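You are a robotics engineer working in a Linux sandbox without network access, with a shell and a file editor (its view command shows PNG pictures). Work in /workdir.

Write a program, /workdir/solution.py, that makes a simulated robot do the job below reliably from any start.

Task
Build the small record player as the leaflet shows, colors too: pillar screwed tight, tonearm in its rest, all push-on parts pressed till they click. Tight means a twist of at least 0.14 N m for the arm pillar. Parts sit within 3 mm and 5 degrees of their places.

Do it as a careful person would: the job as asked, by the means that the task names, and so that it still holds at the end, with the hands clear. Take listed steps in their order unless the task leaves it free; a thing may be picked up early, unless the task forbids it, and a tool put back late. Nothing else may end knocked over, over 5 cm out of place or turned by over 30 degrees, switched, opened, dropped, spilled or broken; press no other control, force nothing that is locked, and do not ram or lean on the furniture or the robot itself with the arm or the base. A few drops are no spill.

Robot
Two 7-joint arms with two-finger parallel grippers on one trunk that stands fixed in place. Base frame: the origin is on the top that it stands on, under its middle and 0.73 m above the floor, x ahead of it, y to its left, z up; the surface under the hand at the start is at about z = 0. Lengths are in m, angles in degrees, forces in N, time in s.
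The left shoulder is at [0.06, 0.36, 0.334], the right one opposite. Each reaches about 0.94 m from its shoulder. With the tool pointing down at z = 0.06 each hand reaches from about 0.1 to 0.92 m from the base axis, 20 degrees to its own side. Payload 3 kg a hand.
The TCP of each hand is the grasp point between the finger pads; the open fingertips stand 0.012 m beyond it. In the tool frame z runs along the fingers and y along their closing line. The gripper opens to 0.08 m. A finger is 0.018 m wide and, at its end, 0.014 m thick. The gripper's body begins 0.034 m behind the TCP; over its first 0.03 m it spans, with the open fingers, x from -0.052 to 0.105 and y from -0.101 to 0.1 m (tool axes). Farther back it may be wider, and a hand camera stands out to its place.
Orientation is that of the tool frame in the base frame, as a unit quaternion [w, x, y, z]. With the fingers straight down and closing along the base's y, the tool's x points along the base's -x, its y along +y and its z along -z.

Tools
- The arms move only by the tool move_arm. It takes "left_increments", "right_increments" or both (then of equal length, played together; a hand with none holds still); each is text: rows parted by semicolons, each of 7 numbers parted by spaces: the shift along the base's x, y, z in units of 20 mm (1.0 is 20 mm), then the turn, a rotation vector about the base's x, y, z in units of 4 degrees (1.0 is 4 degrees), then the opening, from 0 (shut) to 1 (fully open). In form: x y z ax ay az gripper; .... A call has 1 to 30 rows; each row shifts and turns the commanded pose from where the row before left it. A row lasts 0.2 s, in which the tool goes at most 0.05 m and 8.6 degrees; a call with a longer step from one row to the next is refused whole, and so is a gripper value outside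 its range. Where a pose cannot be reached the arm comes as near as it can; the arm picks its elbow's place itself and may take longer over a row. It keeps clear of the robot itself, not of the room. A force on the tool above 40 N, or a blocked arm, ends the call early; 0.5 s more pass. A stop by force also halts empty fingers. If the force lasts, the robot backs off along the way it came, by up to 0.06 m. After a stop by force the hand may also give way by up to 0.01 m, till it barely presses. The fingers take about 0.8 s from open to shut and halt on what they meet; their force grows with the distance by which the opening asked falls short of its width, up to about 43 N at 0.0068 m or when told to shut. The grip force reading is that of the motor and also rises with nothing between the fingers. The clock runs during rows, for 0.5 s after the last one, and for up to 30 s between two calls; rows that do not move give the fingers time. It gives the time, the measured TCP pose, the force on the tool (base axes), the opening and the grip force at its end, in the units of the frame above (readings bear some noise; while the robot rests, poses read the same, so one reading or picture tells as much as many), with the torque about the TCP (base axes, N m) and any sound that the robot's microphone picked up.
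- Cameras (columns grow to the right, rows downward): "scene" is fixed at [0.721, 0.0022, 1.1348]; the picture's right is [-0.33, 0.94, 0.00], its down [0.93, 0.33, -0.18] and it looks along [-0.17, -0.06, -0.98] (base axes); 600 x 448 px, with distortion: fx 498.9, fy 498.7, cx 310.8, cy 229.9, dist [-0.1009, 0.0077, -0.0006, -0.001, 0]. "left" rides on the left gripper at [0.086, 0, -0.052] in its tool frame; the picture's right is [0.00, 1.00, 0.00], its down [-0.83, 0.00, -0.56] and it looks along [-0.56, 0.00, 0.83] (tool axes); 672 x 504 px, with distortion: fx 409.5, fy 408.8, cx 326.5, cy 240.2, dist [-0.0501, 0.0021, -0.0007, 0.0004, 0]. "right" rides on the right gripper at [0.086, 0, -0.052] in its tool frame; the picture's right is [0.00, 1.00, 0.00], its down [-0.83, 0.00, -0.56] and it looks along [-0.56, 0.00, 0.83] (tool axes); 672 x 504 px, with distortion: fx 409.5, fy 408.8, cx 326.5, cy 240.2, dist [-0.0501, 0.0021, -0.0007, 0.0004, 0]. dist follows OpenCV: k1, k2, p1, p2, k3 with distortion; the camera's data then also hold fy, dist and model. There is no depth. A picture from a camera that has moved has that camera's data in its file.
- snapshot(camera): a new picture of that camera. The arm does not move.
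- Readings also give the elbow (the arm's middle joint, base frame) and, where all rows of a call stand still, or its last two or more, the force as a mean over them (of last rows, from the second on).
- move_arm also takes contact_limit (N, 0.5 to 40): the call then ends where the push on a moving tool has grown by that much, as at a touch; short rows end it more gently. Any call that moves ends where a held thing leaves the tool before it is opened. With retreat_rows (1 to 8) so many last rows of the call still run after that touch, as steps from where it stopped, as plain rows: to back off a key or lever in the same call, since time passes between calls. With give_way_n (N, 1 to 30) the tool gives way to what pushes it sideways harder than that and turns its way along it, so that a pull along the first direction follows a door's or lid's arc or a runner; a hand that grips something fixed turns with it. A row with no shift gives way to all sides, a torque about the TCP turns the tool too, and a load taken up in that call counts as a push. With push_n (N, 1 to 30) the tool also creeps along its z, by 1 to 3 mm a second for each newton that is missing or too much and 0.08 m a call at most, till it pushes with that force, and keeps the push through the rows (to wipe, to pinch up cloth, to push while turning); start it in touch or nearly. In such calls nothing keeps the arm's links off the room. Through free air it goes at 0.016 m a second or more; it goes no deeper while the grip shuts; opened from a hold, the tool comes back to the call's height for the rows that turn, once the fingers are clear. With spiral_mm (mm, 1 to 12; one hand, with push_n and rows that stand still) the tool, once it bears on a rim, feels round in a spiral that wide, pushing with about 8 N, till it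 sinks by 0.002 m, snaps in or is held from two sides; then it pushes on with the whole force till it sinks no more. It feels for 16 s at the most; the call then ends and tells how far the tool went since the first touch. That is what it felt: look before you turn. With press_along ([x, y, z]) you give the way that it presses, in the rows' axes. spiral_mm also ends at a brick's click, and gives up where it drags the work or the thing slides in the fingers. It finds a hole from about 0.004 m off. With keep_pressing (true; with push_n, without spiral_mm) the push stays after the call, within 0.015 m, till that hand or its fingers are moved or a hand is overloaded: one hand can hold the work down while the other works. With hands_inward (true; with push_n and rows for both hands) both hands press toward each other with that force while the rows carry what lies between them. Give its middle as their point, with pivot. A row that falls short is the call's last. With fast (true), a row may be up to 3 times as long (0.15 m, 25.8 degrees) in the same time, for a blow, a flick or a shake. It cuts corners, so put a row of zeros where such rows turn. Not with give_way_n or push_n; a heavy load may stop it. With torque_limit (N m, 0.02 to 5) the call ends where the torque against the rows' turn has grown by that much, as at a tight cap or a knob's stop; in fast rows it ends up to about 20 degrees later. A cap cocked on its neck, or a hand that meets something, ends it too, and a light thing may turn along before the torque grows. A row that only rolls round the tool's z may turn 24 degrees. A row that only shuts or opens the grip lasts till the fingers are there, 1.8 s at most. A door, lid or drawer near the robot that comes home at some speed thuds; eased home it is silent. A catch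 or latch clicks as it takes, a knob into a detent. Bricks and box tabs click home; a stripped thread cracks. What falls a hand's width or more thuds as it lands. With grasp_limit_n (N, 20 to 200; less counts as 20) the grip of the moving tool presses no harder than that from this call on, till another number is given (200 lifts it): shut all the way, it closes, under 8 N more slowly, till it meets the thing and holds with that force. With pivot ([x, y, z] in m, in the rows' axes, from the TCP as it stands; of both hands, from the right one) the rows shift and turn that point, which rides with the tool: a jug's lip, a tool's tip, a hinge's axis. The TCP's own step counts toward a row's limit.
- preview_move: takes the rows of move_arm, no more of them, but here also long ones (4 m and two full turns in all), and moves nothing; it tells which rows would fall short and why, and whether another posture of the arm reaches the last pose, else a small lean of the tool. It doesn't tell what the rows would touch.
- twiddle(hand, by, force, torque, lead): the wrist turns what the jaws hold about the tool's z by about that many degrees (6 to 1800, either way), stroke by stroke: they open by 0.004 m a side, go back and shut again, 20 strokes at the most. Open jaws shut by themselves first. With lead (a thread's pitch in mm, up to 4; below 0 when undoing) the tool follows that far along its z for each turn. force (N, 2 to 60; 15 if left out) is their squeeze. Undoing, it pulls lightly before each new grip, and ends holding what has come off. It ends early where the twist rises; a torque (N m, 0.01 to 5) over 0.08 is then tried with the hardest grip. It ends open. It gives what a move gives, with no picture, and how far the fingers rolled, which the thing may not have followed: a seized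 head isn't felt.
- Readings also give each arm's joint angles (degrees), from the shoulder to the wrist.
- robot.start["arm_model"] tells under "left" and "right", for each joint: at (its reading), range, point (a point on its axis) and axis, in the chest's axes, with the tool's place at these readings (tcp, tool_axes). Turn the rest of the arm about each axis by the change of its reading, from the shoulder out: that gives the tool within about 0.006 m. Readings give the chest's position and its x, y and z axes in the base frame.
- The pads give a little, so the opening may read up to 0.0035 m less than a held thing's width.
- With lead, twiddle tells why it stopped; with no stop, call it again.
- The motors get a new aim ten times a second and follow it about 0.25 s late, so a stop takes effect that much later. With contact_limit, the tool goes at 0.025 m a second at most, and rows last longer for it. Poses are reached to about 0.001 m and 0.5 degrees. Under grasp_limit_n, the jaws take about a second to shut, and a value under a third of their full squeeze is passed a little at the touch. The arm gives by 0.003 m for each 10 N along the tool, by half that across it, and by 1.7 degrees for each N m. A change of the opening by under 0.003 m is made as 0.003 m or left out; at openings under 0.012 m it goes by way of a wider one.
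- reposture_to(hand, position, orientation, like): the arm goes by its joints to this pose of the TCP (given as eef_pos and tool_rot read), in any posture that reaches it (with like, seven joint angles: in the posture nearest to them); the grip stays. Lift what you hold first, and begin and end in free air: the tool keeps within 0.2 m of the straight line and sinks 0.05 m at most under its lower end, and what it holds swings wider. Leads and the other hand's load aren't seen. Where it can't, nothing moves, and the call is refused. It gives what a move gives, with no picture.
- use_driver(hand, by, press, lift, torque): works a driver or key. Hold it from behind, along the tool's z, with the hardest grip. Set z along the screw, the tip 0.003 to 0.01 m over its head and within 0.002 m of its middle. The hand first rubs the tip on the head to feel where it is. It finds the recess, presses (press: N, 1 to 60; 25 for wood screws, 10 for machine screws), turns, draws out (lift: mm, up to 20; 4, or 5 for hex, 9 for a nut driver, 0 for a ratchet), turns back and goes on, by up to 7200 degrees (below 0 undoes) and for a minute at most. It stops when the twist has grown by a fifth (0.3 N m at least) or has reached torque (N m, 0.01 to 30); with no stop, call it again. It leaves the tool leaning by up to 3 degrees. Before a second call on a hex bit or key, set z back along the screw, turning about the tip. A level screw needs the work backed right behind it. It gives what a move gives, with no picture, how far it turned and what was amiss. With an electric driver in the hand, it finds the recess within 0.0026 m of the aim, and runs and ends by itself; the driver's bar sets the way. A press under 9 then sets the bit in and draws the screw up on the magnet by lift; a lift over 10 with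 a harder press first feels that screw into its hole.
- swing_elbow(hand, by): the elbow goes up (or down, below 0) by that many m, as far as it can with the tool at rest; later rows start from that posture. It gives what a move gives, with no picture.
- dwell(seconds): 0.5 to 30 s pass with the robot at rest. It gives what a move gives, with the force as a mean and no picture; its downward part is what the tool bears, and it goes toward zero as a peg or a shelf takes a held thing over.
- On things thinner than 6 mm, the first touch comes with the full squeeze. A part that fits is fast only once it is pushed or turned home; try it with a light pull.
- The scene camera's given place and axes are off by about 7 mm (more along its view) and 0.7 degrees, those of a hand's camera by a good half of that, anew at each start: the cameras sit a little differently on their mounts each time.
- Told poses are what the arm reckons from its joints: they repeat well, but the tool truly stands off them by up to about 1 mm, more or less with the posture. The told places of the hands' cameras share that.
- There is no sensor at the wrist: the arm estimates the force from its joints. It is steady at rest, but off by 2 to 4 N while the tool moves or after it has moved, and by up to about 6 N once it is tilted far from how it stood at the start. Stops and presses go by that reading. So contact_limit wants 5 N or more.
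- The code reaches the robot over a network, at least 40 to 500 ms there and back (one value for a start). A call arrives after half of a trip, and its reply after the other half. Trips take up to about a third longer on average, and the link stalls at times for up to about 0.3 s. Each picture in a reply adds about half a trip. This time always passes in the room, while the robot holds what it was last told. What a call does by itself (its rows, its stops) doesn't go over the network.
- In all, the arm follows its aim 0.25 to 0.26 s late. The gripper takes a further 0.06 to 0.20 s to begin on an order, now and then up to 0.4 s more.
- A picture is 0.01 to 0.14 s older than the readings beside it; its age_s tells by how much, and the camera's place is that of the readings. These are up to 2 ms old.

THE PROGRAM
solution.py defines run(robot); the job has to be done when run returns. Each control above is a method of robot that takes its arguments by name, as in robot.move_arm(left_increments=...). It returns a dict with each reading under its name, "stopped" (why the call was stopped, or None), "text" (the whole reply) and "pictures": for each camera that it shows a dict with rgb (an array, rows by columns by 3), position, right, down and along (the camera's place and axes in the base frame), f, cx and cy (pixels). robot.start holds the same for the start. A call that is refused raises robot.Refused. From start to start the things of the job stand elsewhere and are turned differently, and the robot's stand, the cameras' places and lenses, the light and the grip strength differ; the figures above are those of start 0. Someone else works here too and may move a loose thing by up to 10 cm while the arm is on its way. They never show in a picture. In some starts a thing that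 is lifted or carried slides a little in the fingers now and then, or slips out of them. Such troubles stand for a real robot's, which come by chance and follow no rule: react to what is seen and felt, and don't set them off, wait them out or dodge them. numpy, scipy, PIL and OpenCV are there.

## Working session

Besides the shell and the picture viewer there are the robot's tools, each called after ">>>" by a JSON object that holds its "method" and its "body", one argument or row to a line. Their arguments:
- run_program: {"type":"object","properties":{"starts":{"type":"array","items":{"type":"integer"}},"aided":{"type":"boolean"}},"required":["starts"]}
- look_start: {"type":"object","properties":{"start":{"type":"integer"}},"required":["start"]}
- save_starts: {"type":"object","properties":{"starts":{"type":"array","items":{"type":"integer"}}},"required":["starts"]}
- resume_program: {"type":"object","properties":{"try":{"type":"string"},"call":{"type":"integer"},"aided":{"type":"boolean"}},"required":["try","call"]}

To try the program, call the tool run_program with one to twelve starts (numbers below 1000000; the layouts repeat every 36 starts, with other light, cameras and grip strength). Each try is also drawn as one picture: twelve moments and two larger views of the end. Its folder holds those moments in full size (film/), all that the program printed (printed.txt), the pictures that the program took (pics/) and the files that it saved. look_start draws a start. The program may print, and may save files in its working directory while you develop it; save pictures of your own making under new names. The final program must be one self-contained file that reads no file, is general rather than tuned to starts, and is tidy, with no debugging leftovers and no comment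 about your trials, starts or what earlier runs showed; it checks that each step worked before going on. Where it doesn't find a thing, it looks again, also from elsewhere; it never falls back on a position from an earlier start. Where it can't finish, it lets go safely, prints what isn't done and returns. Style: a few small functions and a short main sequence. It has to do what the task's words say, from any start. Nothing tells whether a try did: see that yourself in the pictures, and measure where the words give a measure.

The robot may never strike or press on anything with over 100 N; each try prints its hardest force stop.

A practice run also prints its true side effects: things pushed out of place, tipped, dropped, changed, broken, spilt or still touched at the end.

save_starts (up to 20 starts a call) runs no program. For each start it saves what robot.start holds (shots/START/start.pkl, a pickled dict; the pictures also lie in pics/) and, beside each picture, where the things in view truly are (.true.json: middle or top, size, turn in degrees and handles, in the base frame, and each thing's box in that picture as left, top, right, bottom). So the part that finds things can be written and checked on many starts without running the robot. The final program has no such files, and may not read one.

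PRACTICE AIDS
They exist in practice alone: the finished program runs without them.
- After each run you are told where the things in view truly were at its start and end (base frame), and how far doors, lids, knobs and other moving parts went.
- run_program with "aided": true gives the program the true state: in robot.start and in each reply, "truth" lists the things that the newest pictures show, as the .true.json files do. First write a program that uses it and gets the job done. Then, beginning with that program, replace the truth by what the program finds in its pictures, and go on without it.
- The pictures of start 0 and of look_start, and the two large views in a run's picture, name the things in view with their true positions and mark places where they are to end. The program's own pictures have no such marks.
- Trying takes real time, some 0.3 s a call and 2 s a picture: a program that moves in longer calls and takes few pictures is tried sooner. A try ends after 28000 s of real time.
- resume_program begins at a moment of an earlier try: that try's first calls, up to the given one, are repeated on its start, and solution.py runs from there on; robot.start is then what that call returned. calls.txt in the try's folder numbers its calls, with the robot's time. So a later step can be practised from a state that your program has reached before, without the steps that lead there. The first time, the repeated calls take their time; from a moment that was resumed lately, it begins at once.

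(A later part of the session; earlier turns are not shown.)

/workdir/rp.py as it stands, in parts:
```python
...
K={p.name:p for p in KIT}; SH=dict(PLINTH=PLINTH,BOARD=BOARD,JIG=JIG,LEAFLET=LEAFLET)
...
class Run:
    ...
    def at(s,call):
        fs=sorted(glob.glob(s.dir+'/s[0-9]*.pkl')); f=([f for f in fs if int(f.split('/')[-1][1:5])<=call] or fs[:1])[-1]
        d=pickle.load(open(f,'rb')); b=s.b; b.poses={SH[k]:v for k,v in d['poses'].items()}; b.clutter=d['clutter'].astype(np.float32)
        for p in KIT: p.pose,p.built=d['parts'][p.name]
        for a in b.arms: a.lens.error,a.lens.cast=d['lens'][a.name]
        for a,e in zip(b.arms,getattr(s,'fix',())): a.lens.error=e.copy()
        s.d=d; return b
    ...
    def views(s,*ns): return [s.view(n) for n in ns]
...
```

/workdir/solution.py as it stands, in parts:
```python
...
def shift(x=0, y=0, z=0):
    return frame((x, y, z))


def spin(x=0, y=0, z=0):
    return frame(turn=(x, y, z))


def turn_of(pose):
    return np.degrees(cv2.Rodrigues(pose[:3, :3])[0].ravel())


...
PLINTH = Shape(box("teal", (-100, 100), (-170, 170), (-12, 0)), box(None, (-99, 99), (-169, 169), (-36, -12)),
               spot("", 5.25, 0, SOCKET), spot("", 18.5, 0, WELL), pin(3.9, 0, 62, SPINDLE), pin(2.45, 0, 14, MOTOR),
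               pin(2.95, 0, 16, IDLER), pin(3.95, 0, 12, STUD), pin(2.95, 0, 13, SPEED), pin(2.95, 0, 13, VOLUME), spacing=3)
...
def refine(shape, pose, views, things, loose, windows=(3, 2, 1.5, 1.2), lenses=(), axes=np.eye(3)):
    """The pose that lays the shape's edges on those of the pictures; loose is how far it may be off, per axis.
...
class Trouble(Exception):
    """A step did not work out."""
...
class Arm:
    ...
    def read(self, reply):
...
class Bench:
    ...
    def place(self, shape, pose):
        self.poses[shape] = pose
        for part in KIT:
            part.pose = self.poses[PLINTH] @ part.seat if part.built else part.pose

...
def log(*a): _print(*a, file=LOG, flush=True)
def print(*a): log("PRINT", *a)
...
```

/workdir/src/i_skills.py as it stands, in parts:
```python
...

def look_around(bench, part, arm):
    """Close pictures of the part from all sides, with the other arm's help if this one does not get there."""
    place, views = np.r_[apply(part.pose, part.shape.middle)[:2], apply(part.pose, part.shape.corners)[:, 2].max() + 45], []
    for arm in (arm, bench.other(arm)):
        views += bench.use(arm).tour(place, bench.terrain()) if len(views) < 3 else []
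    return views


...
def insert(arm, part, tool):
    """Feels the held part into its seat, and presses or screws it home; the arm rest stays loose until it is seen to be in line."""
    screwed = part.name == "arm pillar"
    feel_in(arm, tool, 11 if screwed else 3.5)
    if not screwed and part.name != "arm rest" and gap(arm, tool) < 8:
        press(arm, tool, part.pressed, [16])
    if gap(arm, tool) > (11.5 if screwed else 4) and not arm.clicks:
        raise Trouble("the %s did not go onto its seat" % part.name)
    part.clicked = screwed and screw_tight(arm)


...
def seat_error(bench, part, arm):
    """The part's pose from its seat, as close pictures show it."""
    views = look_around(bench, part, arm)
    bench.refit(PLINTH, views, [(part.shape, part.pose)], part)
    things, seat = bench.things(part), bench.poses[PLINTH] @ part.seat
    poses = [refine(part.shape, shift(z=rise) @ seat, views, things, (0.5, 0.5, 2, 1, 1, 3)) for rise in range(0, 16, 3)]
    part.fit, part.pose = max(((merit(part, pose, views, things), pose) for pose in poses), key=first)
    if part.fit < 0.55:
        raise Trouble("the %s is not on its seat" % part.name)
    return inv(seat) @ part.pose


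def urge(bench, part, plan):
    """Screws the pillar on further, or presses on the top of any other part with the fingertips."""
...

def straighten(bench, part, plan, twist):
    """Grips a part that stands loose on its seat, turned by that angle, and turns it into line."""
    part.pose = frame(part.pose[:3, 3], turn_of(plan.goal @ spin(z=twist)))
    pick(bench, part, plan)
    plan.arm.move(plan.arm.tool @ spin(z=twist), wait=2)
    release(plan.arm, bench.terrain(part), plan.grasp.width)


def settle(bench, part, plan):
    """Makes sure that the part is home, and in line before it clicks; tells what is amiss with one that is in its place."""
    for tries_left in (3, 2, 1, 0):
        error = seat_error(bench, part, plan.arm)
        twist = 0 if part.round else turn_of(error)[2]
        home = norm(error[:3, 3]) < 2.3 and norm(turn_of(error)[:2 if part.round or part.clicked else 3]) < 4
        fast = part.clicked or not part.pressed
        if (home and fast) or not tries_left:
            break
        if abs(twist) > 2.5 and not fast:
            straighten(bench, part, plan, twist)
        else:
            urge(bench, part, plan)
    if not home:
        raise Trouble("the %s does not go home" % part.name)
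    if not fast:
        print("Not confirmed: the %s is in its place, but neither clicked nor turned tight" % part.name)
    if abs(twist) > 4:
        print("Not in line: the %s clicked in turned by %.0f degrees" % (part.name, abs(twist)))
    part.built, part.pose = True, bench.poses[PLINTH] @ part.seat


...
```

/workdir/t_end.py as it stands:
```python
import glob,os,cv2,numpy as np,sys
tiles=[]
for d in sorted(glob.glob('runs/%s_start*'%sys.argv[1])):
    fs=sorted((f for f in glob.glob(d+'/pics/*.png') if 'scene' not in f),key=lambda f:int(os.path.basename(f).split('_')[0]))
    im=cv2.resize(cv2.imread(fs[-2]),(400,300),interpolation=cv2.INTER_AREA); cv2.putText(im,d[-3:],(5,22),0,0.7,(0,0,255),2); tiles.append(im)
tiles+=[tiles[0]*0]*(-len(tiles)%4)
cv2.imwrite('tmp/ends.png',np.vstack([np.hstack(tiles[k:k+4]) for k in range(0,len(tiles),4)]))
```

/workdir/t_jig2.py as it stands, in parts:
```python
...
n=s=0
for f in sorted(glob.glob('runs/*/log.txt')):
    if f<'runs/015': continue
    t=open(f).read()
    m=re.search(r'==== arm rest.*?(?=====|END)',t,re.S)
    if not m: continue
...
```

```bash
cd /workdir && export OMP_NUM_THREADS=1 OPENBLAS_NUM_THREADS=1; python - <<'EOF'
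f='src/i_skills.py'; s=open(f).read()
old=s[s.index('def straighten('):s.index('    if not home:')]
new='''def settle(bench, part, plan):
    """Makes sure that the part is home, and in line before it clicks; tells what is amiss with one that is in its place."""
    for urged in range(3):
        error = seat_error(bench, part, plan.arm)
        twist = 0 if part.round else abs(turn_of(error)[2])
        home = norm(error[:3, 3]) < 2.3 and norm(turn_of(error)[:2 if part.round or part.clicked else 3]) < 4
        fast = part.clicked or not part.pressed
        if twist > 3 and not fast:
            raise Trouble("the %s is not in line" % part.name)
        if (home and fast) or urged == 2:
            break
        urge(bench, part, plan)
'''
s=s.replace(old,new)
def sub(a,b):
    global s
    assert s.count(a)==1,a; s=s.replace(a,b)
sub('    if abs(twist) > 4:','    if twist > 4:'); sub('(part.name, abs(twist))','(part.name, twist)')
sub('''    poses = [refine(part.shape, shift(z=rise) @ seat, views, things, (0.5, 0.5, 2, 1, 1, 3)) for rise in range(0, 16, 3)]
''','''    guesses = [shift(z=rise) for rise in range(0, 16, 3)] + [spin(z=yaw) for yaw in range(-80, 81, 20) if part.name == "arm rest"]
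    poses = [refine(part.shape, seat @ guess, views, things, (0.5, 0.5, 2, 1, 1, 3)) for guess in guesses]
''')
open(f,'w').write(s)
EOF
./mk final; diff final_v8.py solution.py; cat > t_tw.py <<'EOF'
from rp import *
import re,sys
p=K['arm rest']
for name in sys.argv[1:]:
    r=Run(name); L=open(r.dir+'/log.txt').read()
    if name.startswith('047'): L=L[L.index('==== arm rest'):L.index('==== arm pillar')]
    out=name
    for m in list(re.finditer(r'tour \[([\d, ]+)\].*\nrefit.*\nseat_error.* y(-?[\d.]+)',L))[:3]:
        ns=[int(x) for x in m[1].split(',')]; b=r.at(ns[0]); V=r.views(*ns); p.pose=b.poses[PLINTH]@p.seat; p.built=False
        seat_error.__globals__['look_around']=lambda *a:V; t=time.time(); e=seat_error(b,p,None)
        out+=' | true %.0f est %.1f fit %.2f d%.1f %.0fs'%((float(m[2]))%180-90,turn_of(e)[2],p.fit,norm(e[:3,3]),time.time()-t)
    print(out,flush=True)
EOF
ls runs | grep -E "^(050|051|047)_" | xargs -P 6 -n 3 python t_tw.py
```

```text
1422 solution.py
1247c1247
<     """Feels the held part into its seat, and presses or screws it home."""
---
>     """Feels the held part into its seat, and presses or screws it home; the arm rest stays loose until it is seen to be in line."""
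1250c1250
<     if not screwed and gap(arm, tool) < 8:
---
>     if not screwed and part.name != "arm rest" and gap(arm, tool) < 8:
1311c1311,1312
<     poses = [refine(part.shape, shift(z=rise) @ seat, views, things, (0.5, 0.5, 2, 1, 1, 3)) for rise in range(0, 16, 3)]
---
>     guesses = [shift(z=rise) for rise in range(0, 16, 3)] + [spin(z=yaw) for yaw in range(-80, 81, 20) if part.name == "arm rest"]
>     poses = [refine(part.shape, seat @ guess, views, things, (0.5, 0.5, 2, 1, 1, 3)) for guess in guesses]
1335c1336
<     """Makes sure that the part is home; tells if it is in its place but neither clicked nor turned tight."""
---
>     """Makes sure that the part is home, and in line before it clicks; tells what is amiss with one that is in its place."""
1338c1339,1340
<         home = norm(error[:3, 3]) < 2.3 and norm(turn_of(error)[:2 if part.round else 3]) < 4
---
>         twist = 0 if part.round else abs(turn_of(error)[2])
>         home = norm(error[:3, 3]) < 2.3 and norm(turn_of(error)[:2 if part.round or part.clicked else 3]) < 4
1339a1342,1343
>         if twist > 3 and not fast:
>             raise Trouble("the %s is not in line" % part.name)
1346a1351,1352
>     if twist > 4:
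>         print("Not in line: the %s clicked in turned by %.0f degrees" % (part.name, twist))
047_start345 | true 0 est -0.5 fit 0.92 d0.4 3s
047_start295 | true 1 est 0.2 fit 0.94 d0.3 3s
047_start347 | true 0 est -0.2 fit 0.99 d0.4 3s
047_start350 | true 0 est 0.1 fit 1.00 d1.0 3s | true 0 est -0.1 fit 1.00 d0.3 3s
047_start39 | true 0 est -0.1 fit 0.96 d1.1 3s | true 0 est -0.6 fit 0.98 d0.3 3s
047_start304 | true 0 est -0.5 fit 0.97 d0.3 3s
050_start377 | true 10 est 8.5 fit 0.93 d0.8 3s | true 10 est 8.6 fit 0.95 d0.8 3s | true 10 est 8.7 fit 0.93 d0.8 3s
051_start371 | true 14 est 13.0 fit 0.91 d1.1 3s | true 0 est -0.2 fit 0.95 d1.0 3s | true 0 est -0.3 fit 0.97 d0.3 3s
047_start351 | true 0 est -0.0 fit 0.96 d0.3 3s
047_start343 | true -1 est -1.0 fit 0.89 d0.2 3s
047_start349 | true -1 est -0.9 fit 0.81 d0.7 3s | true -1 est -1.1 fit 0.84 d0.1 3s
047_start361 | true 0 est -0.6 fit 0.92 d1.2 3s | true -1 est -0.8 fit 0.93 d0.2 2s
050_start371 | true -18 est -18.2 fit 0.96 d0.3 3s | true -18 est -18.2 fit 0.97 d0.3 3s | true -18 est -18.2 fit 0.96 d0.3 2s
050_start378 | true -22 est -22.5 fit 0.93 d0.4 3s | true -22 est -22.6 fit 0.92 d0.4 3s | true -22 est -22.4 fit 0.92 d0.3 2s
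051_start377 | true -12 est -11.6 fit 0.96 d1.3 3s | true -1 est -1.0 fit 0.95 d1.2 2s | true -1 est -1.0 fit 0.95 d0.5 2s
051_start380 | true 23 est 23.6 fit 0.86 d0.5 2s | true 21 est 21.7 fit 0.85 d0.5 2s | true 17 est 17.2 fit 0.87 d0.5 2s
051_start378 | true 0 est -0.4 fit 0.92 d0.1 2s
050_start373 | true -16 est -16.7 fit 0.92 d0.8 2s | true 0 est -0.8 fit 0.89 d1.2 2s | true 0 est -0.7 fit 0.92 d0.2 1s
050_start380 | true -23 est -22.5 fit 0.90 d0.3 2s | true -23 est -22.5 fit 0.90 d0.3 1s | true -23 est -22.4 fit 0.90 d0.3 1s
```

```bash
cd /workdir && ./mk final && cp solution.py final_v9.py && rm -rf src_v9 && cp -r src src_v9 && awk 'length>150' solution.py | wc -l
```

```text
1422 solution.py
0
```

>>> {"method": "run_program", "body": {
  "starts": [382,383,384,385,386,387,388,389,390,391]
}}

```text
start 382: the program ran to its end; ended at 1930 s after 989 calls; force stops 1, the hardest at 44 N; side effects: none; picture: runs/052_start382/film.png
truly, at the start (base frame, m): idler wheel middle [0.657, -0.262, 0.014], turned 116.0 degrees; bearing bush middle [0.652, -0.091, 0.02], turned 54.0 degrees; player platter middle [0.439, -0.397, 0.031], turned 90.0 degrees; record weight middle [0.688, -0.187, 0.018], turned 84.0 degrees; kit tonearm middle [0.391, 0.113, 0.02], turned 178.0 degrees; speaker unit middle [0.504, 0.222, 0.022], turned 105.0 degrees; motor pulley middle [0.64, -0.164, 0.016], turned 174.0 degrees; idler cap middle [0.644, -0.047, 0.014], turned 30.0 degrees; arm pillar middle [0.707, 0.139, 0.023], turned 17.0 degrees; arm rest middle [0.623, 0.23, 0.017], turned 164.0 degrees; pivot cap middle [0.387, -0.032, 0.016], turned 140.0 degrees; speaker grille middle [0.338, 0.293, 0.014], turned 35.0 degrees; ribbed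 knob middle [0.645, 0.084, 0.019], turned 65.0 degrees; ribbed knob middle [0.589, 0.146, 0.019], turned -172.0 degrees; player plinth middle [0.516, -0.1, 0.058], turned 90.0 degrees; brown project board middle [0.531, -0.1, 0.012], turned 90.0 degrees
truly, at the end (base frame, m): player platter middle [0.516, -0.171, 0.07], turned 88.0 degrees; record weight middle [0.515, -0.171, 0.101], turned 46.0 degrees; kit tonearm middle [0.504, -0.044, 0.085], turned 89.0 degrees; counterweight middle [0.428, -0.042, 0.088], turned -43.0 degrees; arm pillar middle [0.461, -0.043, 0.073], turned 111.0 degrees; arm rest middle [0.536, -0.043, 0.061], turned -90.0 degrees; pivot cap middle [0.461, -0.043, 0.099], turned 44.0 degrees; speaker grille middle [0.476, 0.026, 0.054], turned 38.0 degrees; ribbed knob middle [0.571, -0.002, 0.055], turned 89.0 degrees; ribbed knob middle [0.571, 0.044, 0.055], turned -179.0 degrees; address label middle [0.41, -0.61, 0.077], turned 90.0 degrees; label feeder middle [0.384, -0.61, 0.04], turned 90.0 degrees; red shorts middle [0.346, 0.479, 0.034], its own corners (two of the hem, then the upper outer ends) [[0.392, 0.469, 0.001], [0.383, 0.598, 0.001], [0.279, 0.597, 0.005], [0.253, 0.449, 0.002]], the middle of its top edge [0.326, 0.555, 0.001], 18% lying open; treat box middle [0.552, -0.655, 0.018], turned 93.0 degrees; toy fish middle [0.553, -0.565, 0.013], turned 175.0 degrees; small brown carton right top flap middle [0.455, -0.81, 0.006], turned to -0.0 degrees (shut 90.0, open 0.0)
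truly, parts that move: small brown carton right top flap turns from 90 (shut) to 0 (open) degrees: -0 at the start, -0 to -0 on the way, -0 at the end
Trying again: the right arm did not get where it was sent: stopped in row 3 (right hand): the held thing left the tool; the commanded pose is now the measured one
Trying again: the left arm did not get where it was sent: stopped in row 2 (left hand): the held thing left the tool; the commanded pose is now the measured one
Trying again: the left arm did not get where it was sent: stopped in row 3 (left hand): the held thing left the tool; the commanded pose is now the measured one

start 383: the program ran to its end; ended at 1586 s after 775 calls; force stops 0; side effects: none; picture: runs/052_start383/film.png
truly, at the start (base frame, m): idler wheel middle [0.715, -0.054, 0.014], turned -87.0 degrees; bearing bush middle [0.621, -0.28, 0.02], turned 107.0 degrees; player platter middle [0.489, -0.197, 0.031], turned 90.0 degrees; record weight middle [0.672, -0.275, 0.018], turned -3.0 degrees; kit tonearm middle [0.497, 0.322, 0.02], turned 90.0 degrees; counterweight middle [0.598, 0.425, 0.016], turned 132.0 degrees; speaker unit middle [0.7, 0.573, 0.013], turned -87.0 degrees; motor pulley middle [0.742, -0.29, 0.016], turned -82.0 degrees; idler cap middle [0.748, -0.117, 0.014], turned -141.0 degrees; arm pillar middle [0.427, 0.18, 0.023], turned -165.0 degrees; arm rest middle [0.647, 0.417, 0.017], turned 130.0 degrees; pivot cap middle [0.673, 0.372, 0.016], turned 39.0 degrees; speaker grille middle [0.377, 0.407, 0.014], turned 137.0 degrees; ribbed knob middle [0.641, 0.32, 0.019], turned 90.0 degrees; ribbed knob middle [0.702, 0.139, 0.019], turned 24.0 degrees; player plinth middle [0.566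, 0.1, 0.058], turned 90.0 degrees
truly, at the end (base frame, m): player platter middle [0.566, 0.028, 0.07], turned 93.0 degrees; record weight middle [0.566, 0.028, 0.101], turned -5.0 degrees; kit tonearm middle [0.554, 0.156, 0.085], turned 90.0 degrees; counterweight middle [0.479, 0.156, 0.088], turned 133.0 degrees; arm pillar middle [0.511, 0.156, 0.073], turned -12.0 degrees; arm rest middle [0.586, 0.156, 0.061], turned -91.0 degrees; pivot cap middle [0.511, 0.156, 0.098], turned 28.0 degrees; speaker grille middle [0.526, 0.225, 0.054], turned -164.0 degrees; ribbed knob middle [0.621, 0.197, 0.055], turned 89.0 degrees; ribbed knob middle [0.621, 0.243, 0.055], turned 37.0 degrees; carton leaflet middle [0.241, -0.73, 0.135], turned 90.0 degrees; red shorts middle [0.396, 0.679, 0.034], its own corners (two of the hem, then the upper outer ends) [[0.442, 0.669, 0.001], [0.433, 0.798, 0.001], [0.329, 0.797, 0.005], [0.303, 0.649, 0.002]], the middle of its top edge [0.376, 0.755, 0.001], 18% lying open; address label middle [0.46, -0.41, 0.077], turned 90.0 degrees; small brown carton back top flap middle [0.501, -0.64, 0.013], turned to 0.0 degrees (shut 90.0, open 0.0); small brown carton right top flap middle [0.505, -0.61, 0.006], turned to -0.0 degrees (shut 90.0, open 0.0); label feeder middle [0.434, -0.41, 0.04], turned 90.0 degrees
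truly, parts that move: small brown carton back top flap turns from 90 (shut) to 0 (open) degrees: 0 at the start, 0 to 0 on the way, 0 at the end; small brown carton right top flap turns from 90 (shut) to 0 (open) degrees: -0 at the start, -0 to -0 on the way, -0 at the end
Trying again: the idler cap is not where it was

start 384: the program ran to its end; ended at 1800 s after 824 calls; force stops 0; side effects: none; picture: runs/052_start384/film.png
truly, at the start (base frame, m): idler wheel middle [0.71, -0.093, 0.014], turned 99.0 degrees; bearing bush middle [0.755, -0.256, 0.02], turned -146.0 degrees; player platter middle [0.409, -0.289, 0.029], turned -93.0 degrees; record weight middle [0.736, -0.034, 0.018], turned -180.0 degrees; kit tonearm middle [0.497, 0.272, 0.02], turned 90.0 degrees; counterweight middle [0.635, 0.505, 0.007], turned 93.0 degrees; speaker unit middle [0.516, 0.498, 0.013], turned -143.0 degrees; motor pulley middle [0.605, -0.368, 0.009], turned -46.0 degrees; idler cap middle [0.605, -0.142, 0.014], turned -1.0 degrees; arm pillar middle [0.416, 0.165, 0.023], turned 33.0 degrees; arm rest middle [0.593, 0.421, 0.017], turned 20.0 degrees; pivot cap middle [0.739, 0.193, 0.016], turned 94.0 degrees; speaker grille middle [0.388, 0.441, 0.014], turned 102.0 degrees; ribbed knob middle [0.657, 0.286, 0.019], turned 42.0 degrees; ribbed knob middle [0.442, 0.324, 0.019], turned -102.0 degrees; player plinth middle [0.566, 0.05, 0.058], turned 90.0 degrees
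truly, at the end (base frame, m): player platter middle [0.566, -0.022, 0.07], turned -96.0 degrees; record weight middle [0.566, -0.021, 0.101], turned 178.0 degrees; kit tonearm middle [0.554, 0.106, 0.085], turned 89.0 degrees; counterweight middle [0.48, 0.107, 0.088], turned -119.0 degrees; arm pillar middle [0.511, 0.106, 0.073], turned -117.0 degrees; arm rest middle [0.586, 0.106, 0.061], turned 90.0 degrees; pivot cap middle [0.511, 0.106, 0.098], turned 101.0 degrees; speaker grille middle [0.526, 0.175, 0.054], turned 125.0 degrees; ribbed knob middle [0.621, 0.147, 0.055], turned 40.0 degrees; ribbed knob middle [0.621, 0.193, 0.055], turned -102.0 degrees; carton leaflet middle [0.241, -0.78, 0.135], turned 90.0 degrees; red shorts middle [0.396, 0.629, 0.034], its own corners (two of the hem, then the upper outer ends) [[0.442, 0.619, 0.001], [0.433, 0.748, 0.001], [0.329, 0.747, 0.005], [0.303, 0.599, 0.002]], the middle of its top edge [0.376, 0.705, 0.001], 18% lying open; address label middle [0.46, -0.46, 0.077], turned 90.0 degrees; label feeder middle [0.434, -0.46, 0.04], turned 90.0 degrees; small brown carton back top flap middle [0.501, -0.69, 0.013], turned to 0.0 degrees (shut 90.0, open 0.0); small brown carton right top flap middle [0.505, -0.66, 0.006], turned to -0.0 degrees (shut 90.0, open 0.0)
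truly, parts that move: small brown carton back top flap turns from 90 (shut) to 0 (open) degrees: 0 at the start, 0 to 0 on the way, 0 at the end; small brown carton right top flap turns from 90 (shut) to 0 (open) degrees: -0 at the start, -0 to -0 on the way, -0 at the end
Trying again: the idler cap has moved
Trying again: the idler cap is not where it was
Trying again: the left arm did not get where it was sent: stopped in row 2 (left hand): the held thing left the tool; the commanded pose is now the measured one

start 385: the program ran to its end; ended at 1473 s after 787 calls; force stops 0; side effects: none; picture: runs/052_start385/film.png
truly, at the start (base frame, m): idler wheel middle [0.652, -0.373, 0.014], turned 133.0 degrees; player platter middle [0.439, -0.297, 0.031], turned 90.0 degrees; record weight middle [0.703, -0.286, 0.018], turned -119.0 degrees; kit tonearm middle [0.447, 0.222, 0.02], turned 90.0 degrees; counterweight middle [0.673, 0.375, 0.016], turned -124.0 degrees; speaker unit middle [0.555, 0.411, 0.019], turned 105.0 degrees; motor pulley middle [0.658, -0.089, 0.016], turned -89.0 degrees; idler cap middle [0.681, 0.066, 0.014], turned 50.0 degrees; arm pillar middle [0.702, -0.004, 0.022], turned -100.0 degrees; arm rest middle [0.56, 0.35, 0.017], turned -17.0 degrees; pivot cap middle [0.54, 0.27, 0.016], turned -133.0 degrees; speaker grille middle [0.474, 0.379, 0.018], turned -6.0 degrees; ribbed knob middle [0.652, 0.176, 0.019], turned 101.0 degrees; ribbed knob middle [0.681, 0.112, 0.019], turned 75.0 degrees; player plinth middle [0.516, 0.0, 0.058], turned 90.0 degrees; brown project board middle [0.531, 0.0, 0.012], turned 90.0 degrees
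truly, at the end (base frame, m): player platter middle [0.516, -0.073, 0.07], turned 60.0 degrees; record weight middle [0.516, -0.072, 0.101], turned -113.0 degrees; kit tonearm middle [0.503, 0.056, 0.085], turned 91.0 degrees; counterweight middle [0.428, 0.055, 0.088], turned -111.0 degrees; arm pillar middle [0.461, 0.056, 0.073], turned -46.0 degrees; arm rest middle [0.536, 0.056, 0.061], turned -90.0 degrees; pivot cap middle [0.461, 0.056, 0.098], turned -146.0 degrees; speaker grille middle [0.475, 0.125, 0.054], turned -3.0 degrees; ribbed knob middle [0.571, 0.097, 0.055], turned 174.0 degrees; ribbed knob middle [0.57, 0.143, 0.055], turned 114.0 degrees; address label middle [0.41, -0.51, 0.077], turned 90.0 degrees; red shorts middle [0.346, 0.579, 0.034], its own corners (two of the hem, then the upper outer ends) [[0.392, 0.569, 0.001], [0.383, 0.698, 0.001], [0.279, 0.697, 0.005], [0.253, 0.549, 0.002]], the middle of its top edge [0.326, 0.655, 0.001], 18% lying open; label feeder middle [0.384, -0.51, 0.04], turned 90.0 degrees; carton leaflet middle [0.191, -0.83, 0.135], turned 90.0 degrees; small brown carton right top flap middle [0.455, -0.71, 0.006], turned to -0.0 degrees (shut 90.0, open 0.0); small brown carton back top flap middle [0.451, -0.74, 0.013], turned to 0.0 degrees (shut 90.0, open 0.0)
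truly, parts that move: small brown carton right top flap turns from 90 (shut) to 0 (open) degrees: -0 at the start, -0 to -0 on the way, -0 at the end; small brown carton back top flap turns from 90 (shut) to 0 (open) degrees: 0 at the start, 0 to 0 on the way, 0 at the end
Trying again: the right arm did not get where it was sent: stopped in row 4 (right hand): the held thing left the tool; the commanded pose is now the measured one

start 386: the program ran to its end; ended at 1574 s after 789 calls; force stops 0; side effects: none; picture: runs/052_start386/film.png
truly, at the start (base frame, m): idler wheel middle [0.581, -0.358, 0.014], turned 121.0 degrees; bearing bush middle [0.626, -0.226, 0.02], turned 162.0 degrees; player platter middle [0.439, -0.297, 0.031], turned 90.0 degrees; record weight middle [0.697, -0.084, 0.018], turned -135.0 degrees; kit tonearm middle [0.447, 0.222, 0.02], turned 90.0 degrees; counterweight middle [0.668, 0.45, 0.007], turned 106.0 degrees; speaker unit middle [0.555, 0.479, 0.013], turned -24.0 degrees; motor pulley middle [0.641, -0.434, 0.009], turned 97.0 degrees; idler cap middle [0.698, -0.234, 0.014], turned 41.0 degrees; arm pillar middle [0.677, 0.084, 0.023], turned -89.0 degrees; arm rest middle [0.421, 0.289, 0.017], turned 147.0 degrees; pivot cap middle [0.659, 0.16, 0.016], turned 59.0 degrees; speaker grille middle [0.5, 0.368, 0.018], turned 158.0 degrees; ribbed knob middle [0.606, 0.202, 0.019], turned -162.0 degrees; ribbed knob middle [0.712, 0.184, 0.019], turned -157.0 degrees; player plinth middle [0.516, 0.0, 0.058], turned 90.0 degrees
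truly, at the end (base frame, m): player platter middle [0.515, -0.072, 0.07], turned 92.0 degrees; record weight middle [0.515, -0.071, 0.101], turned -129.0 degrees; kit tonearm middle [0.501, 0.057, 0.085], turned 91.0 degrees; counterweight middle [0.426, 0.055, 0.088], turned 105.0 degrees; arm pillar middle [0.458, 0.056, 0.073], turned 21.0 degrees; arm rest middle [0.533, 0.057, 0.061], turned -90.0 degrees; pivot cap middle [0.458, 0.056, 0.098], turned 56.0 degrees; speaker grille middle [0.472, 0.125, 0.054], turned 154.0 degrees; ribbed knob middle [0.568, 0.098, 0.055], turned -164.0 degrees; ribbed knob middle [0.567, 0.144, 0.055], turned -163.0 degrees; address label middle [0.41, -0.51, 0.077], turned 90.0 degrees; red shorts middle [0.346, 0.579, 0.034], its own corners (two of the hem, then the upper outer ends) [[0.392, 0.569, 0.001], [0.383, 0.698, 0.001], [0.279, 0.697, 0.005], [0.253, 0.549, 0.002]], the middle of its top edge [0.326, 0.655, 0.001], 18% lying open; label feeder middle [0.384, -0.51, 0.04], turned 90.0 degrees; carton leaflet middle [0.191, -0.83, 0.135], turned 90.0 degrees; small brown carton right top flap middle [0.455, -0.71, 0.006], turned to -0.0 degrees (shut 90.0, open 0.0); small brown carton back top flap middle [0.451, -0.74, 0.013], turned to 0.0 degrees (shut 90.0, open 0.0)
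truly, parts that move: small brown carton right top flap turns from 90 (shut) to 0 (open) degrees: -0 at the start, -0 to -0 on the way, -0 at the end; small brown carton back top flap turns from 90 (shut) to 0 (open) degrees: 0 at the start, 0 to 0 on the way, 0 at the end
Trying again: the hand met something on its way to the motor pulley

start 387: the program ran to its end; ended at 1584 s after 865 calls; force stops 1, the hardest at 43 N; side effects: none; picture: runs/052_start387/film.png
truly, at the start (base frame, m): idler wheel middle [0.753, -0.037, 0.014], turned -126.0 degrees; bearing bush middle [0.439, -0.106, 0.02], turned -24.0 degrees; player platter middle [0.489, -0.247, 0.031], turned 90.0 degrees; record weight middle [0.747, -0.216, 0.018], turned -105.0 degrees; kit tonearm middle [0.432, 0.168, 0.02], turned -6.0 degrees; counterweight middle [0.587, 0.464, 0.007], turned 112.0 degrees; speaker unit middle [0.748, 0.462, 0.018], turned 33.0 degrees; motor pulley middle [0.693, -0.078, 0.016], turned -22.0 degrees; idler cap middle [0.708, -0.358, 0.009], turned -85.0 degrees; arm pillar middle [0.494, 0.285, 0.023], turned -52.0 degrees; arm rest middle [0.443, 0.41, 0.017], turned -102.0 degrees; pivot cap middle [0.63, 0.339, 0.016], turned -41.0 degrees; speaker grille middle [0.713, 0.365, 0.018], turned 45.0 degrees; ribbed knob middle [0.693, 0.207, 0.019], turned 9.0 degrees; ribbed knob middle [0.559, 0.298, 0.019], turned 105.0 degrees; player plinth middle [0.566, 0.05, 0.058], turned 90.0 degrees
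truly, at the end (base frame, m): player platter middle [0.566, -0.022, 0.07], turned 86.0 degrees; record weight middle [0.566, -0.022, 0.101], turned -111.0 degrees; kit tonearm middle [0.553, 0.106, 0.085], turned 90.0 degrees; counterweight middle [0.478, 0.105, 0.088], turned 171.0 degrees; arm pillar middle [0.511, 0.106, 0.073], turned -138.0 degrees; arm rest middle [0.586, 0.106, 0.061], turned -90.0 degrees; pivot cap middle [0.511, 0.106, 0.098], turned -40.0 degrees; speaker grille middle [0.525, 0.175, 0.054], turned 42.0 degrees; ribbed knob middle [0.62, 0.147, 0.055], turned 67.0 degrees; ribbed knob middle [0.62, 0.193, 0.055], turned 107.0 degrees; carton leaflet middle [0.241, -0.78, 0.135], turned 90.0 degrees; red shorts middle [0.396, 0.629, 0.034], its own corners (two of the hem, then the upper outer ends) [[0.442, 0.619, 0.001], [0.433, 0.748, 0.001], [0.329, 0.747, 0.005], [0.303, 0.599, 0.002]], the middle of its top edge [0.376, 0.705, 0.001], 18% lying open; address label middle [0.46, -0.46, 0.077], turned 90.0 degrees; label feeder middle [0.434, -0.46, 0.04], turned 90.0 degrees; small brown carton back top flap middle [0.501, -0.69, 0.013], turned to 0.0 degrees (shut 90.0, open 0.0); small brown carton back wall middle [0.59, -0.69, 0.013], turned to 178.0 degrees (shut 90.0, open 0.0)
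truly, parts that move: small brown carton back top flap turns from 90 (shut) to 0 (open) degrees: 0 at the start, 0 to 0 on the way, 0 at the end; small brown carton back wall turns from 90 (shut) to 0 (open) degrees: 178 at the start, 178 to 178 on the way, 178 at the end
Trying again: the tonearm is not where it was
Trying again: the tonearm slid in the fingers

start 388: the program ran to its end; ended at 1628 s after 843 calls; force stops 0; side effects: none; picture: runs/052_start388/film.png
truly, at the start (base frame, m): idler wheel middle [0.582, -0.168, 0.014], turned 72.0 degrees; bearing bush middle [0.646, -0.346, 0.02], turned -140.0 degrees; player platter middle [0.412, -0.278, 0.031], turned 98.0 degrees; record weight middle [0.692, -0.239, 0.018], turned 116.0 degrees; kit tonearm middle [0.45, 0.278, 0.02], turned 76.0 degrees; counterweight middle [0.651, 0.499, 0.007], turned 107.0 degrees; speaker unit middle [0.69, 0.394, 0.022], turned 12.0 degrees; motor pulley middle [0.692, -0.348, 0.016], turned 37.0 degrees; idler cap middle [0.599, -0.285, 0.014], turned 40.0 degrees; arm pillar middle [0.659, 0.046, 0.023], turned -96.0 degrees; arm rest middle [0.479, 0.37, 0.017], turned 59.0 degrees; pivot cap middle [0.634, 0.314, 0.016], turned 149.0 degrees; speaker grille middle [0.47, 0.453, 0.018], turned 97.0 degrees; ribbed knob middle [0.651, 0.223, 0.019], turned 2.0 degrees; ribbed knob middle [0.678, 0.27, 0.019], turned -116.0 degrees; player plinth middle [0.516, 0.05, 0.058], turned 90.0 degrees
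truly, at the end (base frame, m): player platter middle [0.515, -0.022, 0.07], turned 99.0 degrees; record weight middle [0.516, -0.022, 0.101], turned 114.0 degrees; kit tonearm middle [0.504, 0.106, 0.085], turned 90.0 degrees; counterweight middle [0.428, 0.106, 0.088], turned 117.0 degrees; arm pillar middle [0.461, 0.106, 0.073], turned -43.0 degrees; arm rest middle [0.536, 0.106, 0.061], turned -90.0 degrees; pivot cap middle [0.461, 0.106, 0.098], turned 148.0 degrees; speaker grille middle [0.476, 0.175, 0.054], turned 26.0 degrees; ribbed knob middle [0.571, 0.147, 0.055], turned 39.0 degrees; ribbed knob middle [0.571, 0.193, 0.055], turned -118.0 degrees; red shorts middle [0.346, 0.629, 0.034], its own corners (two of the hem, then the upper outer ends) [[0.392, 0.619, 0.001], [0.383, 0.748, 0.001], [0.279, 0.747, 0.005], [0.253, 0.599, 0.002]], the middle of its top edge [0.326, 0.705, 0.001], 18% lying open; address label middle [0.41, -0.46, 0.077], turned 90.0 degrees; carton leaflet middle [0.191, -0.78, 0.135], turned 90.0 degrees; label feeder middle [0.384, -0.46, 0.04], turned 90.0 degrees; small brown carton back top flap middle [0.451, -0.69, 0.013], turned to 0.0 degrees (shut 90.0, open 0.0); small brown carton right top flap middle [0.455, -0.66, 0.006], turned to -0.0 degrees (shut 90.0, open 0.0)
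truly, parts that move: small brown carton back top flap turns from 90 (shut) to 0 (open) degrees: 0 at the start, 0 to 0 on the way, 0 at the end; small brown carton right top flap turns from 90 (shut) to 0 (open) degrees: -0 at the start, -0 to -0 on the way, -0 at the end
Trying again: the right arm did not get where it was sent: stopped in row 3 (right hand): the held thing left the tool; the commanded pose is now the measured one

start 389: the program ran to its end; ended at 1727 s after 802 calls; force stops 0; side effects: none; picture: runs/052_start389/film.png
truly, at the start (base frame, m): idler wheel middle [0.574, -0.16, 0.014], turned -71.0 degrees; bearing bush middle [0.714, 0.03, 0.02], turned -31.0 degrees; player platter middle [0.439, -0.247, 0.031], turned 90.0 degrees; record weight middle [0.577, -0.234, 0.018], turned -11.0 degrees; kit tonearm middle [0.421, 0.294, 0.02], turned -90.0 degrees; counterweight middle [0.572, 0.512, 0.007], turned -74.0 degrees; speaker unit middle [0.673, 0.535, 0.013], turned -173.0 degrees; motor pulley middle [0.697, -0.065, 0.016], turned -84.0 degrees; idler cap middle [0.715, -0.357, 0.009], turned -8.0 degrees; arm pillar middle [0.651, 0.092, 0.023], turned 136.0 degrees; arm rest middle [0.331, 0.359, 0.012], turned 82.0 degrees; pivot cap middle [0.676, 0.184, 0.016], turned 114.0 degrees; speaker grille middle [0.491, 0.429, 0.018], turned 103.0 degrees; ribbed knob middle [0.561, 0.281, 0.019], turned 178.0 degrees; ribbed knob middle [0.366, 0.165, 0.019], turned 48.0 degrees; pate can middle [0.655, -0.415, 0.017], turned 90.0 degrees
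truly, at the end (base frame, m): player platter middle [0.516, -0.022, 0.07], turned 92.0 degrees; record weight middle [0.516, -0.022, 0.101], turned -12.0 degrees; kit tonearm middle [0.504, 0.106, 0.085], turned 91.0 degrees; counterweight middle [0.428, 0.105, 0.088], turned -56.0 degrees; arm pillar middle [0.461, 0.106, 0.073], turned -20.0 degrees; arm rest middle [0.536, 0.106, 0.061], turned -90.0 degrees; pivot cap middle [0.461, 0.106, 0.098], turned 112.0 degrees; speaker grille middle [0.476, 0.175, 0.054], turned 97.0 degrees; ribbed knob middle [0.571, 0.147, 0.055], turned -177.0 degrees; ribbed knob middle [0.571, 0.193, 0.055], turned 90.0 degrees; red shorts middle [0.346, 0.629, 0.034], its own corners (two of the hem, then the upper outer ends) [[0.392, 0.619, 0.001], [0.383, 0.748, 0.001], [0.279, 0.747, 0.005], [0.253, 0.599, 0.002]], the middle of its top edge [0.326, 0.705, 0.001], 18% lying open; address label middle [0.41, -0.46, 0.077], turned 90.0 degrees; carton leaflet middle [0.191, -0.78, 0.135], turned 90.0 degrees; label feeder middle [0.384, -0.46, 0.04], turned 90.0 degrees; small brown carton back top flap middle [0.451, -0.69, 0.013], turned to 0.0 degrees (shut 90.0, open 0.0); small brown carton back wall middle [0.54, -0.69, 0.013], turned to 178.0 degrees (shut 90.0, open 0.0)
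truly, parts that move: small brown carton back top flap turns from 90 (shut) to 0 (open) degrees: 0 at the start, 0 to 0 on the way, 0 at the end; small brown carton back wall turns from 90 (shut) to 0 (open) degrees: 178 at the start, 178 to 178 on the way, 178 at the end
Trying again: the counterweight is not where it was

start 390: the program ran to its end; ended at 1993 s after 862 calls; force stops 0; side effects: none; picture: runs/052_start390/film.png
truly, at the start (base frame, m): idler wheel middle [0.613, -0.383, 0.014], turned 157.0 degrees; bearing bush middle [0.672, -0.033, 0.02], turned -72.0 degrees; player platter middle [0.439, -0.297, 0.031], turned 90.0 degrees; record weight middle [0.656, -0.285, 0.018], turned -80.0 degrees; kit tonearm middle [0.447, 0.222, 0.02], turned 90.0 degrees; counterweight middle [0.474, 0.314, 0.016], turned -133.0 degrees; speaker unit middle [0.583, 0.397, 0.022], turned -170.0 degrees; motor pulley middle [0.66, -0.139, 0.016], turned -123.0 degrees; idler cap middle [0.711, -0.19, 0.014], turned -67.0 degrees; arm pillar middle [0.414, 0.274, 0.023], turned -27.0 degrees; arm rest middle [0.642, 0.421, 0.009], turned 7.0 degrees; pivot cap middle [0.662, 0.11, 0.016], turned -131.0 degrees; speaker grille middle [0.505, 0.373, 0.018], turned 91.0 degrees; ribbed knob middle [0.577, 0.211, 0.019], turned -136.0 degrees; ribbed knob middle [0.375, 0.164, 0.019], turned -127.0 degrees; player plinth middle [0.516, 0.0, 0.058], turned 90.0 degrees
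truly, at the end (base frame, m): player platter middle [0.516, -0.071, 0.07], turned 90.0 degrees; record weight middle [0.516, -0.072, 0.101], turned -76.0 degrees; kit tonearm middle [0.503, 0.056, 0.085], turned 90.0 degrees; counterweight middle [0.428, 0.056, 0.088], turned -150.0 degrees; arm pillar middle [0.46, 0.056, 0.073], turned 107.0 degrees; arm rest middle [0.535, 0.056, 0.061], turned -89.0 degrees; pivot cap middle [0.46, 0.056, 0.098], turned -126.0 degrees; speaker grille middle [0.475, 0.125, 0.054], turned 91.0 degrees; ribbed knob middle [0.57, 0.097, 0.055], turned -129.0 degrees; ribbed knob middle [0.57, 0.143, 0.055], turned -77.0 degrees; address label middle [0.41, -0.51, 0.077], turned 90.0 degrees; red shorts middle [0.346, 0.579, 0.034], its own corners (two of the hem, then the upper outer ends) [[0.392, 0.569, 0.001], [0.383, 0.698, 0.001], [0.279, 0.697, 0.005], [0.253, 0.549, 0.002]], the middle of its top edge [0.326, 0.655, 0.001], 18% lying open; label feeder middle [0.384, -0.51, 0.04], turned 90.0 degrees; carton leaflet middle [0.191, -0.83, 0.135], turned 90.0 degrees; small brown carton right top flap middle [0.455, -0.71, 0.006], turned to -0.0 degrees (shut 90.0, open 0.0); small brown carton back top flap middle [0.451, -0.74, 0.013], turned to 0.0 degrees (shut 90.0, open 0.0)
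truly, parts that move: small brown carton right top flap turns from 90 (shut) to 0 (open) degrees: -0 at the start, -0 to -0 on the way, -0 at the end; small brown carton back top flap turns from 90 (shut) to 0 (open) degrees: 0 at the start, 0 to 0 on the way, 0 at the end
Trying again: the right arm did not get where it was sent: stopped in row 5 (right hand): the held thing left the tool; the commanded pose is now the measured one
Trying again: the left arm did not get where it was sent: stopped in row 5 (left hand): the held thing left the tool; the commanded pose is now the measured one

start 391: the program ran to its end; ended at 1474 s after 757 calls; force stops 0; side effects: none; picture: runs/052_start391/film.png
truly, at the start (base frame, m): idler wheel middle [0.728, -0.223, 0.014], turned -57.0 degrees; bearing bush middle [0.42, -0.225, 0.02], turned 49.0 degrees; player platter middle [0.489, -0.447, 0.031], turned 90.0 degrees; record weight middle [0.648, -0.383, 0.018], turned -99.0 degrees; kit tonearm middle [0.459, 0.091, 0.02], turned -86.0 degrees; counterweight middle [0.747, 0.207, 0.016], turned 81.0 degrees; speaker unit middle [0.559, 0.259, 0.019], turned -112.0 degrees; motor pulley middle [0.685, -0.301, 0.016], turned 169.0 degrees; idler cap middle [0.718, -0.456, 0.014], turned -55.0 degrees; arm pillar middle [0.757, 0.165, 0.023], turned 161.0 degrees; arm rest middle [0.429, 0.218, 0.017], turned 43.0 degrees; pivot cap middle [0.744, -0.005, 0.016], turned -30.0 degrees; speaker grille middle [0.653, 0.304, 0.009], turned 160.0 degrees; ribbed knob middle [0.58, 0.066, 0.019], turned -119.0 degrees; ribbed knob middle [0.723, -0.133, 0.019], turned -173.0 degrees; player plinth middle [0.566, -0.15, 0.058], turned 90.0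 degrees
truly, at the end (base frame, m): player platter middle [0.566, -0.221, 0.07], turned 93.0 degrees; record weight middle [0.566, -0.222, 0.101], turned -105.0 degrees; kit tonearm middle [0.554, -0.093, 0.085], turned 90.0 degrees; counterweight middle [0.479, -0.094, 0.088], turned 82.0 degrees; arm pillar middle [0.511, -0.094, 0.073], turned 65.0 degrees; arm rest middle [0.586, -0.094, 0.061], turned 90.0 degrees; pivot cap middle [0.511, -0.094, 0.098], turned -37.0 degrees; speaker grille middle [0.526, -0.025, 0.054], turned 150.0 degrees; ribbed knob middle [0.621, -0.053, 0.055], turned -110.0 degrees; ribbed knob middle [0.621, -0.007, 0.055], turned -129.0 degrees; address label middle [0.46, -0.66, 0.077], turned 90.0 degrees; label feeder middle [0.434, -0.66, 0.04], turned 90.0 degrees; red shorts middle [0.396, 0.429, 0.034], its own corners (two of the hem, then the upper outer ends) [[0.442, 0.419, 0.001], [0.433, 0.548, 0.001], [0.329, 0.547, 0.005], [0.303, 0.399, 0.002]], the middle of its top edge [0.376, 0.505, 0.001], 18% lying open; toy fish middle [0.603, -0.615, 0.013], turned 175.0 degrees; treat box middle [0.602, -0.705, 0.018], turned 93.0 degrees
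Trying again: the motor pulley has moved
Trying again: the motor pulley is not where it was
```

```bash
cd /workdir; cmp solution.py final_v9.py && cmp solution.py runs/052_start391/solution.py && echo same; grep -l -E "Not confirmed|Not done|Not in line|Stopped" runs/052_start*/printed.txt; grep -c "left the tool" runs/052_start*/printed.txt | tr '\n' ' '; python t_end.py 052
```

```text
same
runs/052_start382/printed.txt:3 runs/052_start383/printed.txt:0 runs/052_start384/printed.txt:1 runs/052_start385/printed.txt:1 runs/052_start386/printed.txt:0 runs/052_start387/printed.txt:0 runs/052_start388/printed.txt:1 runs/052_start389/printed.txt:0 runs/052_start390/printed.txt:2 runs/052_start391/printed.txt:0 
```

View /workdir/tmp/ends.png

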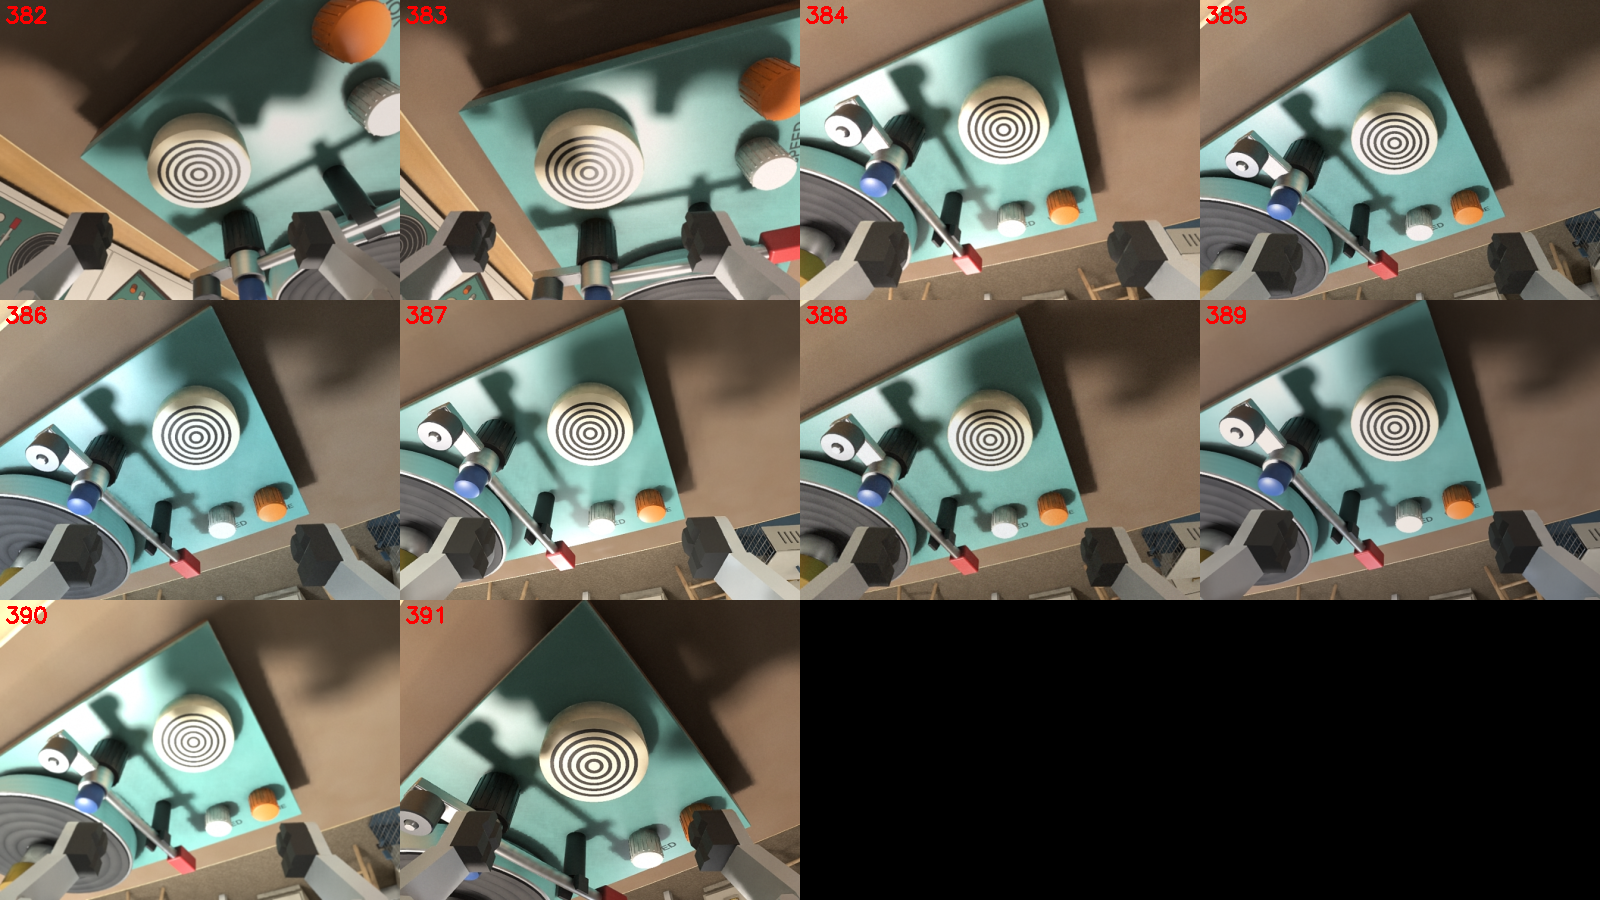

